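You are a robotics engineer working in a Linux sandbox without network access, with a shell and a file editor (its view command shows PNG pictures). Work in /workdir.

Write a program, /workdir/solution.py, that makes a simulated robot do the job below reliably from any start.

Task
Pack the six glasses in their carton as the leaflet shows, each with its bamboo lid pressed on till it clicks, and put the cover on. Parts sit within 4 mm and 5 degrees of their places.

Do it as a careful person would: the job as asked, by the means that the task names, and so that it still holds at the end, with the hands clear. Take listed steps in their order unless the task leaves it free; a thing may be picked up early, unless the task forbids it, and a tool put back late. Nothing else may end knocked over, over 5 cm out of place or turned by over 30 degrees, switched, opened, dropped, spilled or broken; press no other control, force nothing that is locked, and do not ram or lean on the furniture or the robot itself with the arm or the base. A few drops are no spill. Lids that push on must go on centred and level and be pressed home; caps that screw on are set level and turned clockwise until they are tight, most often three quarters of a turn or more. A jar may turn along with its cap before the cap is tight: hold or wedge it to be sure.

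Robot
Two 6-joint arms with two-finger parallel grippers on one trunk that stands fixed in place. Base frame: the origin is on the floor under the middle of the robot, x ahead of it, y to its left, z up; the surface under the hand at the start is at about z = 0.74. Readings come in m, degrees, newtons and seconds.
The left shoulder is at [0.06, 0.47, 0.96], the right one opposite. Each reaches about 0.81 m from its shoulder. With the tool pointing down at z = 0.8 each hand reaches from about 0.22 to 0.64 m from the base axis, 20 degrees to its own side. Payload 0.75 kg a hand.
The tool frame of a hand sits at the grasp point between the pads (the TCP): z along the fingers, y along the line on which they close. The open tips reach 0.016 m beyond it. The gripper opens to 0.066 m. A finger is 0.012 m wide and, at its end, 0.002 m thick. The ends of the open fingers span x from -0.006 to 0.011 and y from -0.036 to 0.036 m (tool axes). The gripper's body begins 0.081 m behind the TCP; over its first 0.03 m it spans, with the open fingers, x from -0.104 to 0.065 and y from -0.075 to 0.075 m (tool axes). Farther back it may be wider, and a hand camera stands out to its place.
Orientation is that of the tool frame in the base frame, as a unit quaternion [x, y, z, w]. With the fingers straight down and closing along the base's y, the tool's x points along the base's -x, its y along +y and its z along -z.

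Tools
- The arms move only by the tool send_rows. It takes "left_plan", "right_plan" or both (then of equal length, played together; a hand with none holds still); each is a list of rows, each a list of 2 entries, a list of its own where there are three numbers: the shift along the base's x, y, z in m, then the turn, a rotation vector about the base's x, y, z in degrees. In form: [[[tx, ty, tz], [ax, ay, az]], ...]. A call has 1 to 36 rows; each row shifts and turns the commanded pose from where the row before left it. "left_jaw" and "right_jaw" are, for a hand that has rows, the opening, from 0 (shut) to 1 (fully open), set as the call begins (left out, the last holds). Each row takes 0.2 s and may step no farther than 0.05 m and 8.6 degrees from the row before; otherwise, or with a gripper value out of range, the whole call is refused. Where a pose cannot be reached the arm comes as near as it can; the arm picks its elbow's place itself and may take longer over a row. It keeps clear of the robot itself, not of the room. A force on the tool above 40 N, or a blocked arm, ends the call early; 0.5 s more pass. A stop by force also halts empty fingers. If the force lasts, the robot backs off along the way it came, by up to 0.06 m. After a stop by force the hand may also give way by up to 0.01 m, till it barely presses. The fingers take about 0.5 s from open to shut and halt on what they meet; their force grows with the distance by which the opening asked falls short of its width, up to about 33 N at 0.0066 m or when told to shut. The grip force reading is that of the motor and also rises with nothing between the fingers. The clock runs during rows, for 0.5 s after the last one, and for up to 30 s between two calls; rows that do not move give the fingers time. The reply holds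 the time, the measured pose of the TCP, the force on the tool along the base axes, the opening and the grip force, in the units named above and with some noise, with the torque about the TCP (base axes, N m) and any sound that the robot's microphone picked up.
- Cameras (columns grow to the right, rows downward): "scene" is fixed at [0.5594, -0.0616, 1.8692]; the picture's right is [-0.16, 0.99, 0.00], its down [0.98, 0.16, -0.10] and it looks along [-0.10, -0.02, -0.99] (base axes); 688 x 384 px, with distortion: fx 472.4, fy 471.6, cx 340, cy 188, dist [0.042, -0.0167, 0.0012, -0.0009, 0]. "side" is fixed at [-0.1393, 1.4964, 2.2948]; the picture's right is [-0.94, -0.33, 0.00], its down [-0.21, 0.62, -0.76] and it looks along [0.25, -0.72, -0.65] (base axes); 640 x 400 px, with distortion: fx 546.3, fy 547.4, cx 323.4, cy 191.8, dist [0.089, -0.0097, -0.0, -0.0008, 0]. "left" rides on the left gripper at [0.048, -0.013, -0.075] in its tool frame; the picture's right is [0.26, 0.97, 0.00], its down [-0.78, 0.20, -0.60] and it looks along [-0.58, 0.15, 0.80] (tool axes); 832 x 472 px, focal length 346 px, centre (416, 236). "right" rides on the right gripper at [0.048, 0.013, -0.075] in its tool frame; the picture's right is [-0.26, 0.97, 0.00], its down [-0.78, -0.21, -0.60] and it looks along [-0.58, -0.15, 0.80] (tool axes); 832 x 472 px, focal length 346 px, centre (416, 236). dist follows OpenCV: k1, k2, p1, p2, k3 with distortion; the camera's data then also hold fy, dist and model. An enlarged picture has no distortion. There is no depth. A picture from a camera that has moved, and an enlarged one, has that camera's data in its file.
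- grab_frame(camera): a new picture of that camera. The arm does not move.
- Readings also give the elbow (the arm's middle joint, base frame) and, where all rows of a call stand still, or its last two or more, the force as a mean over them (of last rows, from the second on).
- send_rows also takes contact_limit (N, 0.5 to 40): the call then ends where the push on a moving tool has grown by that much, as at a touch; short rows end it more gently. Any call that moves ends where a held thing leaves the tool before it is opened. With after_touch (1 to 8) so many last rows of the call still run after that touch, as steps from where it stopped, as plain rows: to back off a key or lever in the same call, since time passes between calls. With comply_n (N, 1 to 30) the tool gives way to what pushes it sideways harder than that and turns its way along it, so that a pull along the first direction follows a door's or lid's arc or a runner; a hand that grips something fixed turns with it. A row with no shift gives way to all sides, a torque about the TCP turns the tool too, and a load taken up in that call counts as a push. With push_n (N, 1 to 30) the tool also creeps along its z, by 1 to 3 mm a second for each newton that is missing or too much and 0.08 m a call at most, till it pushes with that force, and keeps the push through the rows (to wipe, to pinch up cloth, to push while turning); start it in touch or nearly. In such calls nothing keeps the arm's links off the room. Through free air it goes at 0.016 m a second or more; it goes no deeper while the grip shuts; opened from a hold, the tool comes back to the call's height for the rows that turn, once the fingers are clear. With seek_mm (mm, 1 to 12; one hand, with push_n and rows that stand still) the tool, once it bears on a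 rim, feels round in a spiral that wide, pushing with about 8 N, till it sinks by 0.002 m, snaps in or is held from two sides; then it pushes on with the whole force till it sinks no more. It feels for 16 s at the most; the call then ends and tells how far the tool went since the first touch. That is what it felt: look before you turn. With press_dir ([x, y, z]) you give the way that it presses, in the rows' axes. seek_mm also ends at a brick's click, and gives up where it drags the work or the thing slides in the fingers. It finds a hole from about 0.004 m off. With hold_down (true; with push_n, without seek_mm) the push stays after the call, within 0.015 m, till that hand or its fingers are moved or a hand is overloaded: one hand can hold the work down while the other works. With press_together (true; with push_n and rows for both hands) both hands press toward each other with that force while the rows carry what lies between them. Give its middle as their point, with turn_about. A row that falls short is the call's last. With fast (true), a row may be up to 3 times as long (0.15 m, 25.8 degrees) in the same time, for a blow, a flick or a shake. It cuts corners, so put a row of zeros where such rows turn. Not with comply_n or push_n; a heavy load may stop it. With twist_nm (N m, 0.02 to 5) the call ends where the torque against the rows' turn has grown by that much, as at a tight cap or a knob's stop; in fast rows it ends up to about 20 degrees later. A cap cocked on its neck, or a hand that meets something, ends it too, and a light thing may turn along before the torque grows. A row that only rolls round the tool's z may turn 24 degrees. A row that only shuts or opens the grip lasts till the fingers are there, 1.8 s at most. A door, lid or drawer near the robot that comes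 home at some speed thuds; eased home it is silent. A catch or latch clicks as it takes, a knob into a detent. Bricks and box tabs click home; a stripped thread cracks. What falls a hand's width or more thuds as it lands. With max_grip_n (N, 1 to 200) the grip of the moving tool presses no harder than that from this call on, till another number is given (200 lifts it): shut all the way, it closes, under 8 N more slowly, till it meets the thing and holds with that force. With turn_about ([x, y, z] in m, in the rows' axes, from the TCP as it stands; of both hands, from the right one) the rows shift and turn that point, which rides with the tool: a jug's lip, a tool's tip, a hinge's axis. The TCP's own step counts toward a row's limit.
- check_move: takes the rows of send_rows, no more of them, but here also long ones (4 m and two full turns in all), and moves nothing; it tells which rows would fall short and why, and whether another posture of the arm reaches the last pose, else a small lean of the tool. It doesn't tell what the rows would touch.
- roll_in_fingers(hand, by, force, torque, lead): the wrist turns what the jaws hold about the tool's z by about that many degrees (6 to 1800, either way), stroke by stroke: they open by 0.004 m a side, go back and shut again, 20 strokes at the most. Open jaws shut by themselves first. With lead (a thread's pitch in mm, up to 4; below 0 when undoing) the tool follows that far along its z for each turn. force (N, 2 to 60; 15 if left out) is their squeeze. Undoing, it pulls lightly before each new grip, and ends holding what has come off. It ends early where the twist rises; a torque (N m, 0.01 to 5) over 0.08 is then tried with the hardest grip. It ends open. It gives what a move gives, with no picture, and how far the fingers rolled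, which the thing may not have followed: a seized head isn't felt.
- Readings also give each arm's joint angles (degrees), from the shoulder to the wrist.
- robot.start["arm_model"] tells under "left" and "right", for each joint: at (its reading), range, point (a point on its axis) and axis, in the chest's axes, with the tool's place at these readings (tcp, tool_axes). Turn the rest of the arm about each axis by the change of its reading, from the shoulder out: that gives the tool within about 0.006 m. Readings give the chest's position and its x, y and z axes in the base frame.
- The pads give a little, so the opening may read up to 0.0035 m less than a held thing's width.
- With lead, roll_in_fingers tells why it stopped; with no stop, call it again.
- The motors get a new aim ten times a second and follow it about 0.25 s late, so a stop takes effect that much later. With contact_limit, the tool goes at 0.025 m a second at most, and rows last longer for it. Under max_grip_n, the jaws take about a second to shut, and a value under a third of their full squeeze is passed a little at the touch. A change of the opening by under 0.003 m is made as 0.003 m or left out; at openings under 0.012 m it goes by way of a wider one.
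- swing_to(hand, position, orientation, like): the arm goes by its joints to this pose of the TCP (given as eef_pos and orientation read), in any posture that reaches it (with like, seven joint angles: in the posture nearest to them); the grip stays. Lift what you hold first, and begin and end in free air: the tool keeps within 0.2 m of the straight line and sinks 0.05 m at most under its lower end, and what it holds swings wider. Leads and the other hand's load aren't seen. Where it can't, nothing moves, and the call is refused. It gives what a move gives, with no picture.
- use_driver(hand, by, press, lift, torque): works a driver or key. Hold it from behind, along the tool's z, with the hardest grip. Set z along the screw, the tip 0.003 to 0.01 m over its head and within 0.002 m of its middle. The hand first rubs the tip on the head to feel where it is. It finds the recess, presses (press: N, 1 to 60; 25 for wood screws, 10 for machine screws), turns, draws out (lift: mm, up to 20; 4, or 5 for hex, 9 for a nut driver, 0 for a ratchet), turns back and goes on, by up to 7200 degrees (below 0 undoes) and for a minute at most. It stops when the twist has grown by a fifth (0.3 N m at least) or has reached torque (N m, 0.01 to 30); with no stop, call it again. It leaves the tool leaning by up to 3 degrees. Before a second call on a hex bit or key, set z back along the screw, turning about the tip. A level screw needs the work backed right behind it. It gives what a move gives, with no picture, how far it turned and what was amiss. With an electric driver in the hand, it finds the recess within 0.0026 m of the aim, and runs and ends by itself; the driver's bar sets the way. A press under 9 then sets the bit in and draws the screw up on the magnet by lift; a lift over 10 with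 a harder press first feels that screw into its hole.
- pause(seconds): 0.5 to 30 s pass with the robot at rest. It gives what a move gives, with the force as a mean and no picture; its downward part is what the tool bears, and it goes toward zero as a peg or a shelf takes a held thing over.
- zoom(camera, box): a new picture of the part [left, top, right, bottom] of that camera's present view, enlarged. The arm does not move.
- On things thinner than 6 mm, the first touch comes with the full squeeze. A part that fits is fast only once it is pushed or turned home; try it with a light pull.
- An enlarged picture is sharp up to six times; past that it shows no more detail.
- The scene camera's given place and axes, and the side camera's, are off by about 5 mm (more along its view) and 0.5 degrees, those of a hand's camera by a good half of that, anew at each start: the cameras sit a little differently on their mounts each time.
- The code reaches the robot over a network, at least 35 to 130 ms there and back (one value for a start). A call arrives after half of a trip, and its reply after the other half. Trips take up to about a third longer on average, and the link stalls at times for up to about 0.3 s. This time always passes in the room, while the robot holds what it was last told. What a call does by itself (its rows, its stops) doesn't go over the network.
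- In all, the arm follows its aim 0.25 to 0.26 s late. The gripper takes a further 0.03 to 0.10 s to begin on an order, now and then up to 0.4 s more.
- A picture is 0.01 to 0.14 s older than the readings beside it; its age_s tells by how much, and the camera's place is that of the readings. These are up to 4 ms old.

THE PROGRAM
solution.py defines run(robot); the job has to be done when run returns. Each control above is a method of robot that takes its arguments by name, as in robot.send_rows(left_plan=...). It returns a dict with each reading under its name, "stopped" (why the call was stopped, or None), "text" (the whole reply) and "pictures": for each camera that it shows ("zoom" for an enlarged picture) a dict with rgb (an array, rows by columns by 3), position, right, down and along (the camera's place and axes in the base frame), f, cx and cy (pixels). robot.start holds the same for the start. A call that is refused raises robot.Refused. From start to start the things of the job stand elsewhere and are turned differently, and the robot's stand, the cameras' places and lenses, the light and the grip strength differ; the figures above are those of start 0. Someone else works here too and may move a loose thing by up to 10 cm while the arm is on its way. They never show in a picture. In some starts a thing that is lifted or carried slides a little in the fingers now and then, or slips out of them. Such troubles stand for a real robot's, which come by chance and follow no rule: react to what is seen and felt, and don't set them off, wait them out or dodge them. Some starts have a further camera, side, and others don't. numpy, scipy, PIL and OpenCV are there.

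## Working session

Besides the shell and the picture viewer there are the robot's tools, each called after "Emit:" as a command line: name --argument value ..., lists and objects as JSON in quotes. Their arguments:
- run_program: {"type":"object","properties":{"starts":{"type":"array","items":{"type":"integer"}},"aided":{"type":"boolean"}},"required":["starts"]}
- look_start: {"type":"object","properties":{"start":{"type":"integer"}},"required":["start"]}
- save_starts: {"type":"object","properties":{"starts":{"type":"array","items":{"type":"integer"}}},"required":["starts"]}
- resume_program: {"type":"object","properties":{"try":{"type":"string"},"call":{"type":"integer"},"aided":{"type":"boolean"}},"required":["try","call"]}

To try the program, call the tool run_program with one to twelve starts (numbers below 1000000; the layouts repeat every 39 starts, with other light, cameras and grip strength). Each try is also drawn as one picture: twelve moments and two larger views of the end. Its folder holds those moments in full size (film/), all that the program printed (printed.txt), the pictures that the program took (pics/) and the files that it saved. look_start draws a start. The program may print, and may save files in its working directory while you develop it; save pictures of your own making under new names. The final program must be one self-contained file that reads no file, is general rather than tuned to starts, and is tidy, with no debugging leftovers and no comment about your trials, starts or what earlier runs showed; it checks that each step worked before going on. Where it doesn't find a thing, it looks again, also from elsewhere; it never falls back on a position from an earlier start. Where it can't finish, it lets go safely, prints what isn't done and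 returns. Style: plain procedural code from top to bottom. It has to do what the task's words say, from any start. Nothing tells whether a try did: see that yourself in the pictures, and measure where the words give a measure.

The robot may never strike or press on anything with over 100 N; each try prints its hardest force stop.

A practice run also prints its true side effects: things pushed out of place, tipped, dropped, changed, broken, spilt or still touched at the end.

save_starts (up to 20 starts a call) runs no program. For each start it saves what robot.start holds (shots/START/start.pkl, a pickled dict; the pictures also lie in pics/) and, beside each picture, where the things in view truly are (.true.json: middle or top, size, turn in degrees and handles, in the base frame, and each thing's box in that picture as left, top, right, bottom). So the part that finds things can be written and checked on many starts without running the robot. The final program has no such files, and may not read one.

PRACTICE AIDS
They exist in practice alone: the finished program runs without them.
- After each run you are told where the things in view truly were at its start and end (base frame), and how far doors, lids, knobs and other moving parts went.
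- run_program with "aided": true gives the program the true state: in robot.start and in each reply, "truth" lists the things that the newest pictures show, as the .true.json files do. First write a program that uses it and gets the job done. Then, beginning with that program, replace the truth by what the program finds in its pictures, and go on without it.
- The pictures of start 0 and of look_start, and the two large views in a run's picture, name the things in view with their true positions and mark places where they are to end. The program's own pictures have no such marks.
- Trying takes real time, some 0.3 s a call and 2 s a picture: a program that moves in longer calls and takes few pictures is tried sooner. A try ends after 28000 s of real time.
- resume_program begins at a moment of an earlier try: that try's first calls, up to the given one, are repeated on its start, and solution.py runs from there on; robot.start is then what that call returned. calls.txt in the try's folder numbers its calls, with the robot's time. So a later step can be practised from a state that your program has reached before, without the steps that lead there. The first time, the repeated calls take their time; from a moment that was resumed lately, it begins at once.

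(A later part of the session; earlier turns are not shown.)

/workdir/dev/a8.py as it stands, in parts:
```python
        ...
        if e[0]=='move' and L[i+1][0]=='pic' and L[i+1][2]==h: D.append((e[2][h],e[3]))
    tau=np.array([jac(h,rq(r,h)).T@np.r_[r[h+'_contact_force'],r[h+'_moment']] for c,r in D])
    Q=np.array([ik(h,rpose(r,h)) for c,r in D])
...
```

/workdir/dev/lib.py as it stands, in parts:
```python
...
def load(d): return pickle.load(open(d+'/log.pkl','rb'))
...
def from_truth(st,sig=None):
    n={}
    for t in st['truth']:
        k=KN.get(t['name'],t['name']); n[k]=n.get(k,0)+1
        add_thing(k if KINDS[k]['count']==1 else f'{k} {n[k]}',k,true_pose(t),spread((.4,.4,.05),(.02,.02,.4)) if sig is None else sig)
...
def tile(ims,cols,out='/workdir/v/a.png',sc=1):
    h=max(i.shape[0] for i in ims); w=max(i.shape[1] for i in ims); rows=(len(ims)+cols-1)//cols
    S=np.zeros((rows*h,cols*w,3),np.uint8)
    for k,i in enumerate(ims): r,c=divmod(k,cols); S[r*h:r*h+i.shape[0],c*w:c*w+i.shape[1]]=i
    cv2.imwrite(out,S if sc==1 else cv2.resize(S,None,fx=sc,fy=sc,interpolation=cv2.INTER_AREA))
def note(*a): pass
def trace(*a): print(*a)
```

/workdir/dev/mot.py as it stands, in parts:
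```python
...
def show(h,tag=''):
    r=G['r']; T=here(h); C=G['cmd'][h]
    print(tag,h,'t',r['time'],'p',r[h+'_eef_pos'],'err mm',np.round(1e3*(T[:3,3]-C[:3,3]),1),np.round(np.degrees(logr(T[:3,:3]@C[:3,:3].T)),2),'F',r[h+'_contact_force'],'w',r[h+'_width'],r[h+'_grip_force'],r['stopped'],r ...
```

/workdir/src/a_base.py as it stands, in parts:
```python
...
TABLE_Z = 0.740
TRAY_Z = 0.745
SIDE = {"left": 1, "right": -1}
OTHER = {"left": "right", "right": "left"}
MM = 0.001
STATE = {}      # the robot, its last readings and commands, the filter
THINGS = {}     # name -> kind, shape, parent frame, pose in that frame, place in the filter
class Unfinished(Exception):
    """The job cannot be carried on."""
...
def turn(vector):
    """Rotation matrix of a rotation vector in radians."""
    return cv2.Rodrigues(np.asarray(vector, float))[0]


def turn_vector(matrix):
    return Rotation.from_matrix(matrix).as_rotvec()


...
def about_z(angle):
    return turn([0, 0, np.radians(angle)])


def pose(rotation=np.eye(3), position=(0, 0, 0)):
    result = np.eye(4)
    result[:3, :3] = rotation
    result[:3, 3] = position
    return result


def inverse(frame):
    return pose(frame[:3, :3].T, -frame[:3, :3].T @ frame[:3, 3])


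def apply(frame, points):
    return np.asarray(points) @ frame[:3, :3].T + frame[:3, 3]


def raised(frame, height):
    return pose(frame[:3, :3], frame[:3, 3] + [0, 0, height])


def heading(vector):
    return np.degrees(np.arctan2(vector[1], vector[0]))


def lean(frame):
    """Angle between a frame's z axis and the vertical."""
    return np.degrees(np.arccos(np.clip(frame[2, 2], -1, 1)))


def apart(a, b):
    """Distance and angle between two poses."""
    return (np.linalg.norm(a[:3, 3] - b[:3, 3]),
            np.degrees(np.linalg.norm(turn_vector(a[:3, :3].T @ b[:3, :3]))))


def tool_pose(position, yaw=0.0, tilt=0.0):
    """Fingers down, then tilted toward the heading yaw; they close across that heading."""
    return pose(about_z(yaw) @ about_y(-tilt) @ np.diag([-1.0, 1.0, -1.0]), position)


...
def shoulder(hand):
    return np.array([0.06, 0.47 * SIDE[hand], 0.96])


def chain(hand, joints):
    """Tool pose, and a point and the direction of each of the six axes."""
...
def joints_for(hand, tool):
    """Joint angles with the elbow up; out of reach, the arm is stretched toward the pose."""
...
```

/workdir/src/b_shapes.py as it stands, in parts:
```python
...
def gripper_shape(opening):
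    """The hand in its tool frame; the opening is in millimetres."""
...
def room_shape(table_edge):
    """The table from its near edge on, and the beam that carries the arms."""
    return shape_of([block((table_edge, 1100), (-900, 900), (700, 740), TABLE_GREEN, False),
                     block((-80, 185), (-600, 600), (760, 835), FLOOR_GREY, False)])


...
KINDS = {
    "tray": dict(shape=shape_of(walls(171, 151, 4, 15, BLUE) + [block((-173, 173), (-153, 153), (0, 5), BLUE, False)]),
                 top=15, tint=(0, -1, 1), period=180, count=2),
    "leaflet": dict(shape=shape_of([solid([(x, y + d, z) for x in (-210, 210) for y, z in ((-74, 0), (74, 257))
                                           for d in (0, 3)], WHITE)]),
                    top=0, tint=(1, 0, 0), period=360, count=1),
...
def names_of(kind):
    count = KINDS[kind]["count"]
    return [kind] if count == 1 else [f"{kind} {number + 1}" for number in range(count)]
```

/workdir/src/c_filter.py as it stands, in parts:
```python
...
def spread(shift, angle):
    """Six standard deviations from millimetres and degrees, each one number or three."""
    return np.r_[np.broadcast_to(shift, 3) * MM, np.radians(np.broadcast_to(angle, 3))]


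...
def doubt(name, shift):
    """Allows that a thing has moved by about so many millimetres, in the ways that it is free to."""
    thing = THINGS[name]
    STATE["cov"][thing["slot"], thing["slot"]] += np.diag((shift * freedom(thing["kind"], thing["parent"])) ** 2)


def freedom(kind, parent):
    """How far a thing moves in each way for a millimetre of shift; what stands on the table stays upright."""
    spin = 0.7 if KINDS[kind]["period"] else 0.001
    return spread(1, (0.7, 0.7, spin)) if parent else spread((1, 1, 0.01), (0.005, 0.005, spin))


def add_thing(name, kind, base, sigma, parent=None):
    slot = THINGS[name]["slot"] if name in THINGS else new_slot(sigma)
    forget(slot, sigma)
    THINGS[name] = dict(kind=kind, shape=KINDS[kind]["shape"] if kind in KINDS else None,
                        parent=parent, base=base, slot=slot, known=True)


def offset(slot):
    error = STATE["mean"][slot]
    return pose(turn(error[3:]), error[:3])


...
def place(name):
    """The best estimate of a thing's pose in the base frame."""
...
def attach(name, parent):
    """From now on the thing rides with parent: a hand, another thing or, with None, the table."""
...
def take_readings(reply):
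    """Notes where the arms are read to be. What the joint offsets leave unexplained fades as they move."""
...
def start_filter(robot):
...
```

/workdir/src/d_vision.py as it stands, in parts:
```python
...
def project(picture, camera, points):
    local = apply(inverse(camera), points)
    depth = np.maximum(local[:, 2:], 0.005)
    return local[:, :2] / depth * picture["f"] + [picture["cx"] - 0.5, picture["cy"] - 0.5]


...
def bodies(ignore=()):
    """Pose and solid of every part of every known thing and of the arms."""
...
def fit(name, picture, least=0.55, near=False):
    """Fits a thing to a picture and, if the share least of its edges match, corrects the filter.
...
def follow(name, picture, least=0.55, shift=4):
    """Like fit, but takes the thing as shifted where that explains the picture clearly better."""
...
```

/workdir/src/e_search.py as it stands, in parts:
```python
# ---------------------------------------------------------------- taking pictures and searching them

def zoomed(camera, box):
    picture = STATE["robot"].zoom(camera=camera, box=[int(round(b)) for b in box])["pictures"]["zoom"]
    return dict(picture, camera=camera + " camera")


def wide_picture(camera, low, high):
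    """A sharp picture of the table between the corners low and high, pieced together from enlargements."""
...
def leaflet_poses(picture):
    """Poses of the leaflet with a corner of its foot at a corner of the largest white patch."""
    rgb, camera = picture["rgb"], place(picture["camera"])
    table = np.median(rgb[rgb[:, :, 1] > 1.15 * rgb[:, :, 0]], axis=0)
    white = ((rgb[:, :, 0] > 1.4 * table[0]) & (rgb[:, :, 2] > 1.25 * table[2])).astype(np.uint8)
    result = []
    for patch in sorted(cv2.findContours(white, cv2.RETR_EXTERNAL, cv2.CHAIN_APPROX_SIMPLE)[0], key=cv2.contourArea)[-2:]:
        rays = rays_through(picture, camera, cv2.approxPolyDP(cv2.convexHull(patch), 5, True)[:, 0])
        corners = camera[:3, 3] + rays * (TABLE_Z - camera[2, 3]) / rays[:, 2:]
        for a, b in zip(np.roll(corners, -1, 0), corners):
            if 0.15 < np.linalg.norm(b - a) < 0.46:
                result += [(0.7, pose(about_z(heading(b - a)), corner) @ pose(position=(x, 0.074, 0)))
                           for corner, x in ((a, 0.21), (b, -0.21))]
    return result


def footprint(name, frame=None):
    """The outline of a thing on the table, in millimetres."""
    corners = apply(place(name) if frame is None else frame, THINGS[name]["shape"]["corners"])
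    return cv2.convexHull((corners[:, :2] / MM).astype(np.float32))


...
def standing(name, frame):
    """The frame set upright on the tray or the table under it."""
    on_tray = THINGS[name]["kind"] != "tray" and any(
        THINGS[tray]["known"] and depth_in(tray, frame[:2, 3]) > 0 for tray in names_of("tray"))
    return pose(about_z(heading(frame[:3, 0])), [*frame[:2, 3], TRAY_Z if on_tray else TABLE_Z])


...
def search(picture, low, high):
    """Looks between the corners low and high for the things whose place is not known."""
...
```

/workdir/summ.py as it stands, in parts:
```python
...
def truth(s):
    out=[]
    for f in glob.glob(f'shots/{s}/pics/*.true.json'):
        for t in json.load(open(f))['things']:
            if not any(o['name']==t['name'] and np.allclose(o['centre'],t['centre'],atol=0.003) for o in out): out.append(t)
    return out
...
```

```bash
cd /workdir; sed -i 's/result += \[(0.7, pose/result += [(0.8, pose/' src/e_search.py
cat > src/f_motion.py <<'E'
# ---------------------------------------------------------------- moving the arms

def call(control, **arguments):
    reply = getattr(STATE["robot"], control)(**arguments)
    take_readings(reply)
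    note("call", control, arguments, reply)  # DEV
    return reply


def start_servo():
    """Per joint: how far the command has to lead for the arm's weight, and by how much more to beat friction."""
    STATE["command"] = {hand: None for hand in SIDE}
    STATE["lead"] = {hand: np.array([[0, -1.1, -0.3, 0, 0, 0], [0.12, 0.85, 0.28, 0.13, 0.18, 0.2]]).T for hand in SIDE}
    STATE["lead cov"] = {hand: np.tile(np.diag([0.3, 0.08]) ** 2, (6, 1, 1)) for hand in SIDE}


def read_joints_for(hand, tool):
    """What the joints will read when the tool truly is at this pose."""
    return (joints_for(hand, tool @ inverse(offset(THINGS[hand]["slot"])))
            - np.degrees(STATE["mean"][STATE["joint slot"][hand]]))


def anchor(hand):
    """Rows count from the last commanded pose. Where that is not known, this sets it to where the arm is."""
    tool = chain(hand, STATE["joints"][hand] + STATE["lead"][hand][:, 0])[0]
    call("swing_to", hand=hand, position=tool[:3, 3].tolist(), like=list(STATE["reply"][hand + "_joint angles"]),
         orientation=Rotation.from_matrix(tool[:3, :3]).as_quat().tolist())
    STATE["command"][hand] = tool


def play(hand, commands):
    """Commands one set of joint angles after the other. Returns why it was stopped, or None."""
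    if STATE["command"][hand] is None:
        anchor(hand)
    rows, last = [], STATE["command"][hand]
    for joints in commands:
        goal = chain(hand, joints)[0]
        distance, angle = apart(last, goal)
        count = int(max(distance / 0.048, angle / 8.4)) + 1
        rows += count * [[((goal[:3, 3] - last[:3, 3]) / count).tolist(),
                          (np.degrees(turn_vector(goal[:3, :3] @ last[:3, :3].T)) / count).tolist()]]
        last = goal
    STATE["command"][hand] = last
    for first in range(0, len(rows), 36):
        stopped = call("send_rows", **{hand + "_plan": rows[first:first + 36]})["stopped"]
        if stopped:
            STATE["command"][hand] = None
            trace("STOPPED", hand, STATE["reply"]["text"])  # DEV
            return stopped
    return None


def learn_lead(hand, direction, shortfall):
    scatter = (0.07, 0.13, 0.25, 0.11, 0.22, 0.13)
    for joint in np.flatnonzero(np.abs(direction) > 0.9):
        cov, row = STATE["lead cov"][hand][joint], np.array([1, direction[joint]])
        gain = cov @ row / (row @ cov @ row + scatter[joint] ** 2)
        STATE["lead"][hand][joint] += gain * np.clip(shortfall[joint], -1, 1)
        cov += np.diag([0.02, 0.01]) ** 2 - np.outer(gain, row @ cov)
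    STATE["lead"][hand][:, 1] = np.maximum(STATE["lead"][hand][:, 1], 0.03)


def move(hand, poses, free=True):
    """Goes through the poses, leading each joint by its friction, and ends with the joints at rest.

    With free, nothing is expected to touch, and what is left of the way corrects the leads.
    """
    path = np.array([STATE["joints"][hand]] + [read_joints_for(hand, tool) for tool in poses])
    directions = np.tanh(np.diff(path, axis=0) / 0.025)
    weight, friction = STATE["lead"][hand].T
    commands = list(path[1:] + weight + friction * directions)
    commands = [path[0] + weight + friction * directions[0]] * (len(poses) > 1) + commands
    STATE["lead cov"][hand][:, 0, 0] += (np.array([0.1, 1, 0.6, 0.2, 0.3, 0.1]) * apart(place(hand), poses[-1])[0]) ** 2
    stopped = play(hand, commands + [commands[-1]] * 2 + [path[-1] + weight])
    if free and not stopped:
        learn_lead(hand, directions[-1], path[-1] - STATE["joints"][hand])
    return stopped


def eased(count):
    steps = np.arange(1, count + 1) / count
    return 0.5 * steps + 0.25 * (1 - np.cos(np.pi * steps))


def line(start, goal, step=0.012):
    """Poses on the straight way from start to goal, about a step apart."""
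    distance, angle = apart(start, goal)
    spin = turn_vector(goal[:3, :3] @ start[:3, :3].T)
    return [pose(turn(share * spin) @ start[:3, :3], start[:3, 3] + share * (goal[:3, 3] - start[:3, 3]))
            for share in eased(int(max(distance / step, angle / (250 * step))) + 1)]


def arc(hand, start, goal, step=0.028):
    """Poses from start to goal, swinging round the shoulder and turning the way that the wrist can."""
    ends = []
    for tool in (start, goal):
        arm, yaw = tool[:3, 3] - shoulder(hand), heading(tool[:3, 1]) - 90
        ends.append(np.r_[heading(arm), np.hypot(arm[0], arm[1]), arm[2], (yaw - heading(arm) + 180) % 360 - 180,
                          turn_vector(about_z(-yaw) @ tool[:3, :3] @ tool_pose((0, 0, 0))[:3, :3].T)])
    change = ends[1] - ends[0]
    length = max(apart(start, goal)[0] / step, (abs(change[0] + change[3]) + 57 * abs(change[5])) / (200 * step))
    return [pose(about_z(c[0] + c[3]) @ turn(c[4:]) @ tool_pose((0, 0, 0))[:3, :3],
                 shoulder(hand) + about_z(c[0]) @ [c[1], 0, c[2]])
            for c in ends[0] + np.outer(eased(int(length) + 1), change)]


def glide(hand, goal, step=0.012, free=True):
    return move(hand, line(place(hand), goal, step), free)


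def set_jaw(hand, opening, force=200):
    """Opens or shuts the fingers and returns the width at which they end."""
    if STATE["command"][hand] is None:
        anchor(hand)
    call("send_rows", **{hand + "_plan": [[[0, 0, 0], [0, 0, 0]]], hand + "_jaw": float(np.clip(opening / 0.066, 0, 1))},
         max_grip_n=force)
    return STATE["reply"][hand + "_width"]


E
cat > src/g_plan.py <<'E'
# ---------------------------------------------------------------- planning

JOINT_LOW = np.array([-170, -100, 22, -110, 12, -170])
JOINT_HIGH = np.array([170, 68, 170, 110, 122, 170])
PAD = np.array([3, 0, 9.5]) * MM        # the middle of the pads in the tool frame
BACK_OFF = 0.07                         # from this far back along the fingers a grip is approached
ALL_ROUND = range(-180, 180, 15)
LENGTHWISE = (0, 180)

# grips (point in mm, headings of the tool, width in mm); squeeze in N; heights in mm at which the thing
# meets a rim on its way down into its place
HANDLING = {
    "carton": dict(grips=[((x, 63, 64), LENGTHWISE, 30) for x in (-45, 0, 35)] + [((0, -78.75, 48), LENGTHWISE, 7.5)]
                   + [((x, 14, 48), (90, 270), 7.5) for x in (-96.75, 96.75)], squeeze=12, rims=()),
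    "long divider": dict(grips=[((0, 0, 64), LENGTHWISE, 3)], squeeze=25, rims=(75, 52)),
    "short divider": dict(grips=[((x, 0, 65), LENGTHWISE, 3) for x in (-24, 24)], squeeze=25, rims=(80, 27)),
    "straw box": dict(grips=[((0, 0, 90), LENGTHWISE, 20)], squeeze=10, rims=(75,)),
    "brush tube": dict(grips=[((0, 0, 102), ALL_ROUND, 21)], squeeze=8, rims=(75,)),
    "glass": dict(grips=[((0, 0, 93), ALL_ROUND, 56)], squeeze=15, rims=(80,)),
    "lid": dict(grips=[((0, 0, 15), ALL_ROUND, 55)], squeeze=10, rims=(9,)),
    "cover": dict(grips=[((0, 0, 96), LENGTHWISE, 16)], squeeze=25, rims=(69, 23)),
}


def ease(hand, tool):
    """Degrees left to the nearest joint limit or stretched posture."""
    joints = joints_for(hand, tool)
    return np.minimum(joints - JOINT_LOW, JOINT_HIGH - joints).min()


def backed(tool, distance=BACK_OFF):
    return tool @ pose(position=(0, 0, -distance))


def grip_pose(point, yaw, tilt):
    return tool_pose(point, yaw, tilt) @ pose(position=-PAD)


def held_by(hand):
    return next((name for name, thing in THINGS.items() if thing["parent"] == hand and thing["kind"] in KINDS), None)


def in_hand(name):
    return THINGS[name]["base"] @ offset(THINGS[name]["slot"])


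def obstacles(ignore):
    """Bounding boxes and face planes, in the base frame, of all that could be in the way."""
    boxes, planes = [], []
    for frame, body in bodies(ignore):
        corners, normals = apply(frame, body["corners"]), body["planes"][:, :3] @ frame[:3, :3].T
        boxes.append([corners.min(0), corners.max(0)])
        planes.append(np.c_[normals, body["planes"][:, 3] - normals @ frame[:3, 3]])
    return np.array(boxes), planes


def clearance(points, scene, enough=0.03):
    """How far the points are from the obstacles, up to enough; negative inside one."""
    boxes, planes = scene
    for index in np.flatnonzero(((boxes[:, 0] < points.max(0) + enough) & (boxes[:, 1] > points.min(0) - enough)).all(1)):
        near = points[((points > boxes[index, 0] - enough) & (points < boxes[index, 1] + enough)).all(1)]
        if len(near):
            enough = min(enough, (near @ planes[index][:, :3].T + planes[index][:, 3]).max(1).min())
    return enough


def lowest_way(hand, start, goal, points, scene, rise=0.0, drop=0.0, margin=0.02):
    """Poses that go up by rise or more, across, and down to drop above the goal; None if there are none.

    The points ride with the tool and keep the margin from the obstacles while it goes across.
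    """
    for level in np.arange(min(start[2, 3] + rise, goal[2, 3] + drop), 1.2, 0.015):
        up, over = raised(start, max(rise, level - start[2, 3])), raised(goal, max(drop, level - goal[2, 3]))
        across = arc(hand, up, over)
        needed = min(margin, 0.8 * max(0.005, min(clearance(apply(end, points), scene) for end in (start, goal)) + rise + drop))
        if (all(clearance(apply(tool, points), scene, needed) >= needed for tool in across)
                and min(ease(hand, tool) for tool in across + [up]) > min(0, ease(hand, start)) - 1):
            return (line(start, up, 0.018) * int(up[2, 3] > start[2, 3] + 0.001) + across
                    + line(over, raised(goal, drop), 0.018) * int(over[2, 3] > goal[2, 3] + drop + 0.001))
    return None


def plan_move(name, hands, targets, parent=None):
    """The best hand, grip and target for carrying a thing to one of the targets, or None.

    The targets are poses in the frame of parent, each with a bonus.
    """
    kind, frame = THINGS[name]["kind"], place(name)
    handling, shape = HANDLING[kind], THINGS[name]["shape"]
    drop = max(handling["rims"], default=0) * MM * bool(parent) + 0.022
    base = place(parent) if parent else np.eye(4)
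    itself = obstacles(set(THINGS) - {name})
    options = []
    for hand in hands:
        scene = obstacles({name, *SIDE})

        @lru_cache(maxsize=None)
        def merit(key, opening, lift):
            tool = np.reshape(key, (4, 4))
            slack = min(ease(hand, tool), ease(hand, raised(tool, lift)) + 4, ease(hand, backed(tool))) / 20
            if slack <= 0:
                return slack
            space = (clearance(apply(tool, gripper_shape(opening)["points"]), scene, 0.012) - MM) / 0.008
            return min(slack, space, 1) * (1 + 0.1 * min(slack, 2) + 0.1 * space)

        for point, yaws, width in handling["grips"]:
            wide, narrow = min(width + 16, 66), min(width + 6, 66)
            for tilt in (0, 10, 20, 30, 40, 50, 60):
                grips = [grip_pose(np.array(point) * MM, yaw, tilt) for yaw in yaws]
                for grip in grips:
                    taking = merit(tuple((frame @ grip).round(5).flat), wide, 0.04)
                    if taking <= 0 or clearance(apply(frame @ grip, gripper_shape(wide)["points"]), itself, 0.003) < 0.003:
                        continue
                    for target, bonus in targets:
                        leaving = merit(tuple((base @ target @ grip).round(5).flat), narrow, drop)
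                        if leaving > 0:
                            score = min(taking, leaving) + 0.2 * (taking + leaving) - (tilt / 55) ** 2 + bonus
                            options.append((score, dict(hand=hand, grip=grip, target=target, parent=parent, tilt=tilt,
                                                        width=width * MM, wide=wide * MM, narrow=narrow * MM, drop=drop)))
    scene = obstacles({name, *SIDE})
    for score, plan in sorted(options, key=lambda option: -option[0])[:12]:
        points = np.vstack([gripper_shape(plan["width"] / MM)["points"], apply(inverse(plan["grip"]), shape["points"])])
        if lowest_way(plan["hand"], frame @ plan["grip"], base @ plan["target"] @ plan["grip"], points, scene, 0.035, drop):
            trace("plan", name, plan["hand"], "tilt", plan["tilt"], "score %.2f" % score,  # DEV
                  "yaw %.0f" % (heading((frame @ plan["grip"])[:3, 1]) - 90),  # DEV
                  "to %.0f" % (heading((base @ plan["target"] @ plan["grip"])[:3, 1]) - 90))  # DEV
            return plan
    return None


def alike(kind, target, bonus=0.0):
    """The poses in which a thing of this kind looks as it does at the target."""
    return [(target @ pose(about_z(angle)), bonus) for angle in np.arange(0, 360, KINDS[kind]["period"] or 15)]


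def view_pose(hand, point, yaw, tilt, distance):
    """The tool pose in which the hand's camera sees the point at this distance between the open fingers."""
    seen = THINGS[hand + " camera"]["base"][:3, 3] + distance * np.array([-0.44, 0, 0.9])
    return tool_pose(point, yaw, tilt) @ pose(position=-seen * [1, 0, 1])


def best_view(hand, point, yaw, tilt, distance):
    """The free and reachable view of the point that is most like the one asked for."""
    scene = obstacles({hand})
    changes = [(a, b, c) for a in range(-4, 5) for b in range(-2, 4) for c in range(4)]
    for a, b, c in sorted(changes, key=np.linalg.norm):
        tool = view_pose(hand, point, yaw + 15 * a, tilt + 10 * b, distance + 0.04 * c)
        if ease(hand, tool) > 5 and clearance(apply(tool, gripper_shape(66)["points"]), scene, 0.05) >= 0.05:
            return tool
    raise Unfinished("no free place from which to look")


def packing_place():
    """Where both hands reach into the carton: between the trays at their near ends, the pockets to the right."""
    trays = sorted(names_of("tray"), key=lambda tray: place(tray)[1, 3])
    inner = []
    for tray, side in zip(trays, (1, -1)):
        corners = footprint(tray)[:, 0] * MM
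        inner.append(corners[np.argmax(corners @ [-1, side])])
    ahead = np.mean([(heading(place(tray)[:3, 0]) + 45) % 90 - 45 for tray in trays])
    return pose(about_z(ahead + 180), [*np.mean(inner, 0), TABLE_Z]) @ pose(position=(-0.095, 0, 0))


def free_spots(name):
    """The best few places on a tray for setting a thing aside."""
    scene, spots = obstacles({name, "room", *SIDE, *names_of("tray")}), []
    for tray in names_of("tray"):
        for x in np.linspace(-0.13, 0.13, 14):
            for y in np.linspace(-0.11, 0.11, 12):
                spot = pose(place(name)[:3, :3], apply(place(tray), (x, y, TRAY_Z - TABLE_Z)))
                space = clearance(apply(spot, THINGS[name]["shape"]["points"][::5]), scene, 0.035)
                if space > 0.015 and apart(spot, place(name))[0] > 0.05:
                    spots.append((space - 0.02 * apart(spot, place(name))[0], spot))
    return [spot for _, spot in sorted(spots, key=lambda spot: -spot[0])[:12]]


E
cat > dev/c4.py <<'E'
from lib import *
sys.path.insert(0,'/workdir'); os.chdir('/workdir'); import summ
def world(s):
    st=pickle.load(open(f'shots/{s}/start.pkl','rb')); start_filter(types.SimpleNamespace(start=st)); T=summ.truth(s); from_truth(dict(truth=T))
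    c=place('cover'); yaw=heading(place('straw box')[:3,0]); F=about_z(yaw)
    add_thing('tray 1','tray',pose(about_z(yaw+90*0),c[:3,3]+F@[-0.07,-0.035,-0.005]),spread(1,1))
    return st,T,F
if __name__=='__main__':
  for d in ('runs/011_start0','runs/011_start7'):
    st,L=load(d); start_filter(types.SimpleNamespace(start=st))
    e=[e for e in L if e[0]=='pic'][0]; p=e[1]; take_readings(e[2]); trace=lambda *a:0
    search(p,(0.2,-0.65),(0.9,0.6))
    for n in ('tray 1','tray 2','leaflet','cover','straw box',*names_of('lid'),*names_of('glass')): print(n,(place(n)[:2,3]*1e3).round(),round(heading(place(n)[:3,0])),end='; ')
    print(packing_place())
E
cd dev; python3 c4.py
```

```text
tray 0.64+0.80 0.51+0.75
leaflet 0.80+0.58 0.80+0.58 0.80+0.53
carton 0.59+0.98 0.48+0.58 0.41+0.60
cover 0.84+0.98 0.57+0.63 0.62+0.54
long divider 0.86+0.93 0.71+0.00 0.69+0.00
short divider 0.86+0.90 0.87+0.84 0.86+0.42 0.84+0.00
straw box 0.63+0.96 0.72+0.58 0.59+0.39
brush tube 0.89+0.78 0.62+0.31 0.57+0.32
glass 0.93+1.00 0.90+1.00 0.89+1.00 0.90+0.97 0.87+1.00 0.90+0.96 0.40+0.16
lid 0.85+1.00 0.84+0.97 0.84+0.95 0.83+0.94 0.83+0.92 0.82+0.91 0.42+0.00 0.41+0.00
tray 1 [426. 181.] 0; tray 2 [ 444. -462.] 0; leaflet [ 763. -182.] -104; cover [ 514. -427.] 89; straw box [ 513. -580.] 0; lid 1 [384.  84.] 0; lid 2 [301.  84.] 0; lid 3 [385. 179.] 0; lid 4 [301. 179.] 0; lid 5 [385. 274.] 0; lid 6 [301. 274.] 0; glass 1 [728. 111.] 0; glass 2 [556.  84.] 0; glass 3 [470. 180.] 0; glass 4 [556. 275.] 0; glass 5 [470.  85.] 0; glass 6 [470. 275.] 0; [[-1.    -0.004  0.     0.356]
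 [ 0.004 -1.     0.    -0.14 ]
 [ 0.     0.     1.     0.74 ]
 [ 0.     0.     0.     1.   ]]
tray 0.58+0.83 0.57+0.77
leaflet 0.80+0.65 0.80+0.64 0.80+0.34
carton 0.66+0.96 0.50+0.56 0.43+0.59
cover 0.87+0.99 0.63+0.74 0.55+0.51
long divider 0.89+0.89 0.75+0.00 0.75+0.00
short divider 0.88+0.94 0.89+0.92 0.87+0.00 0.85+0.00
straw box 0.73+0.92 0.65+0.49 0.64+0.45
brush tube 0.90+0.81 0.61+0.24 0.59+0.15
glass 0.91+0.99 0.87+1.00 0.89+0.96 0.88+0.97 0.82+0.93 0.80+0.90 0.39+0.37 0.36+0.22
lid 0.85+0.95 0.84+0.90 0.81+0.92 0.81+0.92 0.83+0.90 0.83+0.87 0.47+0.00 0.45+0.00
tray 1 [ 447. -323.] 0; tray 2 [421. 286.] 1; leaflet [715. -75.] -89; cover [ 516. -288.] 90; straw box [ 517. -440.] 0; lid 1 [380. 190.] 0; lid 2 [296. 188.] 0; lid 3 [376. 379.] 0; lid 4 [292. 377.] 0; lid 5 [294. 283.] 0; lid 6 [378. 285.] 0; glass 1 [670. 323.] 0; glass 2 [463. 288.] 0; glass 3 [465. 193.] 0; glass 4 [551. 196.] 0; glass 5 [546. 385.] 0; glass 6 [461. 383.] 0; [[-1.     0.015  0.     0.355]
 [-0.015 -1.     0.    -0.019]
 [ 0.     0.     1.     0.74 ]
 [ 0.     0.     0.     1.   ]]
```

```bash
cd /workdir; python3 - <<'E'
s=open('src/g_plan.py').read()
a=s.index('def lowest_way'); b=s.index('def plan_move')
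s=s[:a]+'''def lowest_way(hand, start, goal, points, scene, rise=0.0, drop=0.0):
    """Poses that go up by rise or more, across, and down to drop above the goal; None if there are none.

    The points ride with the tool and keep clear of the obstacles while it goes across.
    """
    for margin, step in ((0.02, 0.028), (0.008, 0.012)):
        for level in np.arange(min(start[2, 3] + rise, goal[2, 3] + drop), 1.2, 0.015):
            up, over = raised(start, max(rise, level - start[2, 3])), raised(goal, max(drop, level - goal[2, 3]))
            across = arc(hand, up, over, step)
            if (min(ease(hand, tool) for tool in [up] + across) > min(0, ease(hand, start)) - 4
                    and all(clearance(apply(tool, points), scene, margin) >= margin for tool in [up] + across)):
                return (line(start, up, 0.018) * int(up[2, 3] > start[2, 3] + 0.001) + across
                        + line(over, raised(goal, drop), 0.018) * int(over[2, 3] > goal[2, 3] + drop + 0.001))
    return None


'''+s[b:]
open('src/g_plan.py','w').write(s)
E
cat > src/h_steps.py <<'E'
# ---------------------------------------------------------------- looking

def snap(hand, names):
    """A picture from a hand's camera, enlarged where the named things fill only a part of it."""
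    lens, camera = STATE["lens"][hand], place(hand + " camera")
    size = np.array(lens["rgb"].shape[1::-1])
    corners = np.vstack([apply(place(name), THINGS[name]["shape"]["corners"]) for name in names])
    pixels = np.clip(project(lens, camera, corners), 0, size)
    sharpest = np.linalg.norm(corners.mean(0) - camera[:3, 3]) / lens["f"] / (0.35 * MM)
    scale = min(sharpest, *(size / (np.ptp(pixels, axis=0) + 40)))
    if scale > 1.25:
        first = np.clip((pixels.min(0) + pixels.max(0) - size / scale) / 2, 0, size - size / scale)
        picture = zoomed(hand, [*first, *(first + size / scale)])
    else:
        picture = dict(STATE["robot"].grab_frame(camera=hand)["pictures"][hand], camera=hand + " camera")
    note("picture", picture)  # DEV
    return picture


def look(hand, names):
    """Fits the named things to a new picture from this hand. Returns the names of those that it confirms."""
    picture = snap(hand, names)
    shares = [follow(name, picture) for name in names]
    trace(" look", hand, *["%s:%s" % (n, "-" if s is None else "%.2f" % s) for n, s in zip(names, shares)])  # DEV
    return [name for name, share in zip(names, shares) if share and share >= 0.55]


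def go(hand, goal, rise=0.0, drop=0.0):
    """Takes a hand, with what it holds, round all obstacles to drop above the goal."""
    load = held_by(hand)
    points = THINGS[hand]["shape"]["points"]
    if load:
        points = np.vstack([points, apply(in_hand(load), THINGS[load]["shape"]["points"])])
    poses = lowest_way(hand, place(hand), goal, points, obstacles({hand, load}), rise, drop)
    if poses is None:
        raise Unfinished(f"the {hand} hand has no free way")
    return move(hand, poses)


def park(hand):
    go(hand, tool_pose([0.22, 0.72 * SIDE[hand], 1.08]), rise=max(0, 1.02 - place(hand)[2, 3]))


def watch(hand):
    """Sets a hand's camera to look at the carton from the side of its own shoulder."""
    point = apply(place("carton"), (0, 0, 0.1))
    view = best_view(hand, point, heading(point - shoulder(hand)), 25, 0.35)
    if apart(view, place(hand))[0] > 0.03:
        set_jaw(hand, 0.066)
        go(hand, view)


def missing():
    return [name for kind in KINDS for name in names_of(kind) if not THINGS[name]["known"] and kind != "leaflet"]


def find_missing():
    """Searches with the fixed cameras, the arms out of their way, and then with the hands' cameras."""
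    low, high = (0.2, -0.7), (0.85, 0.62)
    for hand in SIDE:
        if held_by(hand) is None:
            park(hand)
    for camera in ("scene", "side"):
        if missing() and camera in STATE["lens"]:
            search(wide_picture(camera, low, high), low, high)
    for x, y in ((0.4, 0.35), (0.4, 0.05), (0.62, 0.3), (0.4, 0.35)):
        for hand in SIDE:
            if missing():
                point = np.array([x, y * SIDE[hand], 0.8])
                go(hand, best_view(hand, point, heading(point - shoulder(hand)), 0, 0.35))
                picture = dict(STATE["robot"].grab_frame(camera=hand)["pictures"][hand], camera=hand + " camera")
                search(picture, point[:2] - 0.2, point[:2] + 0.2)
                park(hand)
    if missing():
        raise Unfinished("cannot find: " + ", ".join(missing()))


def calibrate(hand):
    """Looks at the carton and its neighbours from several sides, which shows how the arm's readings are off."""
    for swing, tilt, distance in ((0, 10, 0.33), (40, 30, 0.27), (-40, 30, 0.27), (0, 0, 0.22)):
        point = apply(place("carton"), (0, 0, 0.06))
        go(hand, best_view(hand, point, heading(point - shoulder(hand)) + swing, tilt, distance))
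        picture = dict(STATE["robot"].grab_frame(camera=hand)["pictures"][hand], camera=hand + " camera")
        note("picture", picture)  # DEV
        shares = [fit(name, picture) for name in (hand, "carton", "cover", "long divider", *names_of("lid"))]
        trace("calibrate", hand, *["-" if s is None else "%.2f" % s for s in shares])  # DEV


# ---------------------------------------------------------------- taking and putting

def feet_error(name, target):
    """How far the foot of a thing is off its target pose: sideways and in height, at its worst corners."""
    corners = THINGS[name]["shape"]["corners"]
    feet = corners[corners[:, 2] < 2.5 * MM]
    error = apply(place(name), feet) - apply(target, feet)
    return np.linalg.norm(error[:, :2], axis=1).max(), error[:, 2].max()


def take(name, plan):
    """Grips a thing. False if it is not where it was, or is not in the fingers afterwards."""
    hand, grip, expected = plan["hand"], plan["grip"], place(name)
    set_jaw(hand, 0.066)
    go(hand, backed(expected @ grip))
    if not look(hand, [name]) or apart(place(name), expected)[0] > 0.015:
        return False
    set_jaw(hand, plan["wide"])
    for distance in (0.035, 0.035, 0.035, 0, 0, 0):
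        error = (inverse(backed(place(name) @ grip, distance)) @ place(hand))[:3, 3]
        if np.abs(error / (1.5, 1.2, 1.8)).max() > MM:
            glide(hand, backed(place(name) @ grip, distance), 0.008)
    trace(" at grip", ((inverse(place(name) @ grip) @ place(hand))[:3, 3] / MM).round(1))  # DEV
    look(hand, [name])
    width = set_jaw(hand, 0, HANDLING[THINGS[name]["kind"]]["squeeze"])
    trace(" width %.1f" % (width / MM), STATE["reply"][hand + "_grip_force"])  # DEV
    if not -4 * MM < width - plan["width"] < 2.5 * MM:
        let_go(hand, plan["wide"])
        return False
    slip = inverse(place(hand)) @ place(name) @ grip
    centred = pose(turn(turn_vector(slip[:3, :3]) * [0, 1, 0]), slip[:3, 3] * [1, 0, 1]) @ inverse(grip)
    add_thing(name, THINGS[name]["kind"], centred, 0.7 * freedom(THINGS[name]["kind"], hand), hand)
    return True


def let_go(hand, opening):
    play(hand, [STATE["joints"][hand] + STATE["lead"][hand][:, 0]])
    set_jaw(hand, opening)
    glide(hand, backed(place(hand), 0.06))


def put(name, plan):
    """Carries a held thing to its target and lowers it past every rim. False if it is lost on the way."""
    hand, parent, kind = plan["hand"], plan["parent"], THINGS[name]["kind"]

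    def target(height=0.0):
        return raised(place(parent) @ plan["target"] if parent else plan["target"], height)

    def tool(height):
        return target(height) @ inverse(in_hand(name))

    def check():
        doubt(name, 0.2)
        for eye in (OTHER[hand], hand) if parent else (hand,):
            look(eye, [name] + ["carton"] * bool(parent))
        trace("  off %.1f height %.1f lean %.1f" % (*np.array(feet_error(name, target())) / MM, lean(place(name))),  # DEV
              STATE["reply"][hand + "_contact_force"], STATE["reply"][hand + "_width"])  # DEV

    if glide(hand, raised(place(hand), 0.035), 0.008, free=False):
        return False
    look(hand, [name])
    if go(hand, tool(0), drop=plan["drop"]):
        return False
    check()
    for rim in np.array(HANDLING[kind]["rims"] if parent else ()) * MM:
        for attempt in range(10):
            for _ in range(4):
                glide(hand, tool(rim + 5 * MM), 0.006)
                if feet_error(name, target(rim + 5 * MM))[0] < 1.0 * MM:
                    break
            check()
            glide(hand, tool(max(rim - 8 * MM, 0)), 0.005, free=False)
            check()
            if feet_error(name, target())[1] < rim - 2.5 * MM:
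                break
            trace("  blocked at", rim)  # DEV
        else:
            raise Unfinished(f"the {name} does not go in")
    glide(hand, tool(4 * MM), 0.008, free=False)
    for push in range(2, 21, 3):
        glide(hand, tool(-push * MM), 0.005, free=False)
        if feet_error(name, target())[1] < 0.8 * MM:
            break
    check()
    attach(name, parent)
    if parent is None:
        add_thing(name, kind, standing(name, place(name)), 2 * freedom(kind, None))
    let_go(hand, plan["narrow"])
    doubt(name, 1)
    set_jaw(hand, 0.066)
    for eye in (hand, OTHER[hand]) if parent else (hand,):
        look(eye, ["carton"] * bool(parent) + [name])
    trace("placed", name, "off %.1f height %.1f lean %.1f" % (*np.array(feet_error(name, target())) / MM, lean(place(name))))  # DEV
    return True


def carry(name, plan):
    """Makes a planned move. If the thing is not found or is lost, searches for it and returns False."""
    if plan["parent"]:
        watch(OTHER[plan["hand"]])
    else:
        park(OTHER[plan["hand"]])
    if take(name, plan) and put(name, plan):
        return True
    trace("LOST", name)  # DEV
    THINGS[name].update(parent=None, known=False)
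    find_missing()
    return False


# ---------------------------------------------------------------- the job

def set_aside(name):
    for _ in range(3):
        targets = [option for spot in free_spots(name) for option in alike(THINGS[name]["kind"], spot)[::2]]
        plan = plan_move(name, SIDE, targets)
        if plan is None:
            break
        if carry(name, plan):
            return
    raise Unfinished(f"the {name} cannot be moved")


def bring_carton():
    """Clears the packing place and moves the carton there, in several goes where one grip will not do."""
    for _ in range(8):
        goal, now = packing_place(), place("carton")
        distance, angle = apart(now, goal)
        if distance < 0.012 and angle < 8:
            return
        for name in names_of("glass") + names_of("lid"):
            if cv2.pointPolygonTest(footprint("carton", goal), tuple(place(name)[:2, 3] / MM), True) > -60:
                set_aside(name)
        scene, targets = obstacles({"carton", "room", *SIDE}), []
        for share in (0, 0.5):
            for spin in range(-180, 180, 45):
                target = pose(about_z(spin) @ goal[:3, :3], goal[:3, 3] + share * (now[:3, 3] - goal[:3, 3]))
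                gain = (distance - apart(target, goal)[0]) / 0.05 + (angle - abs(spin)) / 45
                if clearance(apply(target, THINGS["carton"]["shape"]["points"]), scene, 0.008) >= 0.008 and gain > 0:
                    targets.append((target, gain + 2 * (share == spin == 0)))
        plan = plan_move("carton", SIDE, targets)
        if plan is None:
            break
        carry("carton", plan)
    raise Unfinished("the carton cannot be brought within reach of both hands")


def pack(kind, target, parent="carton"):
    """Puts one of the loose things of a kind at the target pose in the frame of parent, and returns its name."""
    for _ in range(5):
        loose = [name for name in names_of(kind) if THINGS[name]["parent"] is None]
        for name in sorted(loose, key=lambda name: place(name)[0, 3]):
            hands = sorted(SIDE, key=lambda hand: np.linalg.norm(place(name)[:3, 3] - shoulder(hand)))
            plan = plan_move(name, hands, alike(kind, target), parent)
            if plan:
                break
        if plan is None:
            set_aside(name)
        elif carry(name, plan):
            return name
    raise Unfinished(f"the {kind} is not in its place")


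def in_carton(x, y, z=3, yaw=0):
    return pose(about_z(yaw), np.array([x, y, z]) * MM)


CELLS = [(-63, 18), (-63, -45), (0, 18), (0, -45), (63, 18), (63, -45)]


E
cat > dev/c5.py <<'E'
from c4 import *
import c4
def setup(s):
    st,T,F=world(s)
    L=np.array([t['centre'][:2] for t in T if 'lid' in t['name']]); G=np.array([t['centre'][:2] for t in T if 'glass' in t['name']])
    ontray=[t for t in T if t['foot_top_z'][0]>0.744]
    Gt=np.array([t['centre'][:2] for t in ontray if 'glass' in t['name']])@F[:2,:2]
    c=np.array([Gt[:,0].min()-0.043,(Gt[:,1].min()+Gt[:,1].max())/2])
    add_thing('tray 2','tray',pose(F,F@[*c,0.74]),spread(1,1))
    n=len(L)
    for y in (-0.095,0,0.095):
        if n<6: n+=1; add_thing(f'lid {n}','lid',pose(F,F@[c[0]-0.126,c[1]+y,0.745]),spread(1,1))
    add_thing('leaflet','leaflet',pose(F@about_z(-90),F@[c[0]+0.29,c[1]-0.36,0.74]),spread(1,1))
    return missing()
if __name__=='__main__':
    import lib
    G=lib.__dict__
    OUT=[]
    def carry(name,plan):
        T=(place(plan['parent']) if plan['parent'] else np.eye(4))@plan['target']
        add_thing(name,THINGS[name]['kind'],plan['target'],spread(1,1),plan['parent']); return True
    G['carry']=carry
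    G['trace']=lambda *a: OUT.append(a[1][:2]+a[2][0].upper()+str(a[4])+'/'+a[5][6:9])
    for s in map(int,sys.argv[1:]):
        OUT.clear(); t=time.time(); m=setup(s)
        try:
            bring_carton(); OUT.append('|')
            pack('long divider',in_carton(0,-13.5))
            for x in (-31.5,31.5): pack('short divider',in_carton(x,-13.5,yaw=90))
            pack('straw box',in_carton(-14.5,63)); pack('brush tube',in_carton(80,63))
            gs=[pack('glass',in_carton(*c)) for c in CELLS]
            for g in gs: pack('lid',pose(position=(0,0,0.103)),g)
            pack('cover',in_carton(0,0,55))
        except Unfinished as e: OUT.append('FAIL '+str(e))
        print(s,m or '',packing_place()[:2,3].round(2),'%.0fs'%(time.time()-t),*OUT,flush=True)
E
cd dev; python3 c5.py 0 7 2
```

```text
0  [ 0.35 -0.14] 8s caR0/6.4 | loR0/1.8 shR0/1.7 shR0/1.8 stR0/1.8 brR0/1.8 glL50/0.0 glL30/0.7 glR40/0.6 glL30/0.7 glL40/0.6 glL50/-0. glL20/1.2 liR10/0.6 liL30/0.3 liL40/0.1 liL20/0.5 liL30/0.3 liL10/0.6 coR0/1.8
7  [ 0.35 -0.01] 5s caR0/6.7 | loR10/1.7 shR10/1.7 shR10/1.7 stR0/1.7 brR0/1.8 glL20/0.9 glL0/1.3 glL30/0.7 glL10/1.2 glL20/0.8 glL20/1.2 liL10/0.7 liL0/0.7 liL10/0.7 liL0/0.8 liL0/0.7 liL0/0.8 coR10/1.7
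2  [ 0.32 -0.04] 9s liL0/1.7 caR10/11. | loR0/1.7 shR10/1.7 shR10/1.8 stR0/1.8 brR0/1.8 glL20/0.9 glL10/1.2 glL30/0.7 glL10/1.1 glL20/0.8 glL40/1.0 glL10/1.3 liL20/0.5 liL10/0.7 liL10/0.6 liL0/0.8 liL0/0.7 liL0/0.8 coR0/1.8
```

```bash
cd /workdir/dev; export OMP_NUM_THREADS=1 OPENBLAS_NUM_THREADS=1; (python3 c5.py $(seq 1 2 38) > /tmp/o1.txt 2>&1 &) ; python3 c5.py $(seq 4 2 38) > /tmp/o2.txt 2>&1; sleep 15; cat /tmp/o1.txt /tmp/o2.txt | sort -n | sed -E 's/ (lo|sh|st|br|co)R[012]?0\/1\.[3-9]//g; s/ (gl|li)L([0-3]?0)\/(0\.[5-9]|1\.[0-9])//g'
```

```text
1  [ 0.36 -0.08] 3s caR0/8.3 | liR20/0.4
3  [0.35 0.04] 4s caL10/9.1 | loR20/1.0 coR30/1.4
4  [ 0.35 -0.05] 3s caR0/7.2 |
5  [ 0.41 -0.12] 3s caR10/8.8 | glL50/-0. glL40/0.6 glL40/0.4 glL40/0.6 glL50/-0. liR20/0.5 liL30/0.3 liL40/0.1 liL30/0.3
6  [ 0.45 -0.13] 2s caR10/9.2 | FAIL the glass 4 cannot be moved
7  [ 0.35 -0.01] 5s caR0/6.7 |
8  [ 0.4  -0.03] 3s caR0/5.8 | liL30/0.3
9  [ 0.36 -0.05] 5s caR20/7.1 | glL40/0.5 glL40/0.2
10  [ 0.4  -0.11] 3s caR0/7.1 | glL50/0.0 glL40/0.6 liR30/0.3 liL30/0.3 liL30/0.3
11  [ 0.4  -0.01] 5s caR0/7.0 | glL50/-0.
12  [ 0.36 -0.06] 7s caR0/6.6 | glL40/0.2 liL30/0.3
13  [ 0.31 -0.06] 6s caR10/9.7 | glL40/0.2
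14  [0.4  0.01] 5s caR40/6.2 caR0/4.7 | loR20/1.2 glL40/0.1
15  [ 0.4  -0.11] 4s caR10/8.9 | glL50/0.0 glL40/0.6 glL50/-0. liR20/0.5 liL30/0.3 liL30/0.3 liL30/0.3
16  [ 0.35 -0.06] 4s caR20/9.4 | glL40/0.1
17  [ 0.35 -0.05] 6s caR0/7.3 |
18  [0.32 0.03] 6s caL10/8.7 |
19  [ 0.35 -0.11] 4s caR0/6.8 | glL40/0.5 glL50/-0. liR20/0.5 liL30/0.3
20  [ 0.36 -0.07] 4s caR0/6.6 | glL40/0.2 liL30/0.3
21  [ 0.35 -0.02] 4s caR0/8.3 |
22  [ 0.33 -0.12] 6s caR0/9.6 | glR30/0.6 liR20/0.4 liL30/0.3
23  [0.41 0.  ] 4s caR0/5.4 caR0/4.7 | loR20/1.2
24  [ 0.35 -0.11] 6s caR0/8.4 | glL40/0.6 liR20/0.5 liL30/0.3
25  [ 0.35 -0.09] 4s caR0/7.5 | glL40/0.6 glR40/0.6 glL50/-0. liL30/0.3
26  [ 0.4  -0.06] 4s caR10/8.5 | glL40/0.6 liL30/0.3
27  [ 0.45 -0.03] 4s caR10/6.5 | loR20/1.2 shR20/1.2 glL40/0.6 liL30/0.3
28  [ 0.36 -0.01] 5s caR20/6.6 |
29  [ 0.4 -0.1] 4s caR0/8.9 | glL40/0.2 glL40/0.6 glL50/-0. liL40/0.1 liL30/0.3 liL30/0.3 liL20/0.4
30  [ 0.36 -0.05] 5s caR0/4.9 | glL40/0.2
31  [ 0.32 -0.01] 5s caL30/9.2 |
32  [ 0.35 -0.06] 8s caR20/9.2 | glL50/-0.
33  [ 0.4  -0.01] 3s caR0/5.7 |
34  [ 0.4  -0.03] 5s caR20/8.0 | glL50/-0.
35  [ 0.4  -0.06] 4s caR20/7.9 | glL40/0.6 glL50/-0. liL30/0.3
36  [ 0.35 -0.04] 5s caR0/7.0 |
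37  [ 0.4  -0.01] 7s caR0/7.0 |
38  [ 0.35 -0.06] 5s caR0/7.7 | glL40/0.2
```

```bash
cd /workdir; python3 - <<'E'
s=open('src/g_plan.py').read()
s=s.replace('''    return pose(about_z(ahead + 180), [*np.mean(inner, 0), TABLE_Z]) @ pose(position=(-0.095, 0, 0))
''','''    middle = pose(about_z(ahead + 180), [*np.mean(inner, 0), TABLE_Z]) @ pose(position=(-0.095, 0, 0))
    leeway = max(0, np.linalg.norm(inner[0] - inner[1]) / 2 - 0.105)
    return middle @ pose(position=(0, np.clip(middle[1, 3] - 0.01, -leeway, leeway), 0))
''')
open('src/g_plan.py','w').write(s)
s=open('src/a_base.py').read()
open('src/a_base.py','w').write(s)
E
cat > dev/devlog.py <<'E'
import pickle, time, os
cv2.setNumThreads(1)
np.set_printoptions(precision=2,suppress=True,linewidth=200)
LOG=[]; TRACE=open('trace.txt','w')
class Counting:
    def __init__(s,robot,n=0): s.robot=robot; s.n=n; s.start=robot.start; s.Refused=robot.Refused
    def __getattr__(s,k):
        def f(**a):
            r=getattr(s.robot,k)(**a); s.n+=1
            return r
        return f
def trace(*a):
    print('%4d %5.0f'%(STATE['robot'].n,STATE['reply']['time']),*a,file=TRACE,flush=True)
def note(what,*a):
    if what=='call':
        LOG.append(('call',STATE['robot'].n,a[0],{k:v for k,v in a[1].items() if 'plan' not in k},{k:v for k,v in a[2].items() if k not in('pictures','truth')},{h:place(h) for h in SIDE},dict(STATE.get('command',{}))))
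        extra=[k for k in a[2] if 'sound' in k and a[2][k]]
        if extra: trace('SOUND',*[a[2][k] for k in extra])
    elif what=='picture':
        p={k:v for k,v in a[0].items() if k not in('log','rgb')}
        p['png']=cv2.imencode('.png',a[0]['rgb'],[cv2.IMWRITE_PNG_COMPRESSION,1])[1] if 'position' not in p else None
        LOG.append(('pic',STATE['robot'].n,p,snapshot()))
def snapshot():
    S={k:(v.copy() if hasattr(v,'copy') else v) for k,v in STATE.items() if k not in('robot','lens','reply')}
    S['reply']={k:v for k,v in STATE['reply'].items() if k not in('pictures','text','arm_model')}
    import copy
    return copy.deepcopy((S,{n:{k:v for k,v in t.items() if k!='shape'} for n,t in THINGS.items()}))
def checkpoint(label):
    pickle.dump((STATE['robot'].n,snapshot(),STATE['lens']),open(f'ck_{label}.pkl','wb')); trace('=====',label)
def restore(snap,lens):
    import copy
    S,T=copy.deepcopy(snap); STATE.update(S); STATE['lens']=lens; THINGS.clear(); THINGS.update(T)
    for n,t in T.items(): t['shape']=KINDS[t['kind']]['shape'] if t['kind'] in KINDS else room_shape(200) if n=='room' else gripper_shape(round(S['reply'][n+'_width']/MM*2)/2) if n in SIDE else None
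def save(): pickle.dump((STATE.get('lens'),LOG),open('log.pkl','wb'))
E
cat > dev/m1.py <<'E'
def run(robot):
    robot=Counting(robot)
    steps=[('survey',find_missing),('calibrate',lambda:[(calibrate(h),park(h)) for h in SIDE]),('carton',bring_carton),
      ('long',lambda:pack('long divider',in_carton(0,-13.5)))]
    steps+=[(f'short{i}',lambda x=x:pack('short divider',in_carton(x,-13.5,yaw=90))) for i,x in enumerate((-31.5,31.5))]
    steps+=[('straw',lambda:pack('straw box',in_carton(-14.5,63))),('tube',lambda:pack('brush tube',in_carton(80,63)))]
    steps+=[(f'glass{i}',lambda c=c:STATE.setdefault('packed',[]).append(pack('glass',in_carton(*c)))) for i,c in enumerate(CELLS)]
    steps+=[(f'lid{i}',lambda i=i:lid_step(STATE['packed'][i])) for i in range(6)]
    steps+=[('cover',lambda:pack('cover',in_carton(0,0,55))),('park',lambda:[park(h) for h in SIDE])]
    if RESUME:
        n,snap_,lens=pickle.load(open(f'/workdir/runs/{RESUME[0]}/ck_{RESUME[1]}.pkl','rb')); robot.n=n; STATE['robot']=robot; restore(snap_,lens)
        steps=steps[[l for l,_ in steps].index(RESUME[1]):]
    else:
        start_filter(robot); start_servo()
    try:
        for label,step in steps:
            checkpoint(label)
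            if label==STOP: break
            step()
    except Unfinished as e: print('UNFINISHED',label,e); trace('UNFINISHED',e)
    finally: save(); print('cpu %.0f'%time.process_time(),'calls',robot.n)
E
cat > mk.sh <<'E'
#!/bin/bash
# mk.sh STOP [run label]
cd /workdir; cat src/[a-z]_*.py dev/devlog.py ${MAIN:-dev/m1.py} > solution.py
echo "STOP='$1'" >> solution.py
if [ -n "$2" ]; then echo "RESUME=('$2','$3')" >> solution.py; grep "===== $3" runs/$2/trace.txt; else echo "RESUME=None" >> solution.py; fi
python3 -m py_compile solution.py
E
chmod +x mk.sh; ./mk.sh glass1; cd dev; python3 c5.py 6 5 3 | sed -E 's/ (lo|sh|st|br|co)R[012]?0\/1\.[3-9]//g'
```

```text
6  [ 0.45 -0.07] 4s caR0/4.7 caR0/7.1 | glL50/-0. glL30/0.7 glL40/0.6 glL40/0.1 glL30/0.6 glL30/1.0 liL40/0.1 liL30/0.3 liL30/0.3 liL20/0.5 liL20/0.5 liL10/0.7
5  [ 0.41 -0.08] 4s liL20/1.1 caR10/9.1 | glL40/0.4 glL30/0.7 glL30/0.6 glL20/0.9 glL30/0.6 glL50/-0. liR20/0.3 liL20/0.4 liL30/0.3 liL20/0.5 liL20/0.5 liL10/0.7
3  [0.35 0.01] 6s caL10/8.8 | glL10/1.1 glL0/1.3 glL30/0.6 glL10/1.2 glL20/0.8 glL30/0.5 liL10/0.7 liL0/0.7 liL10/0.7 liL0/0.8 liL0/0.8 liL0/0.8
```

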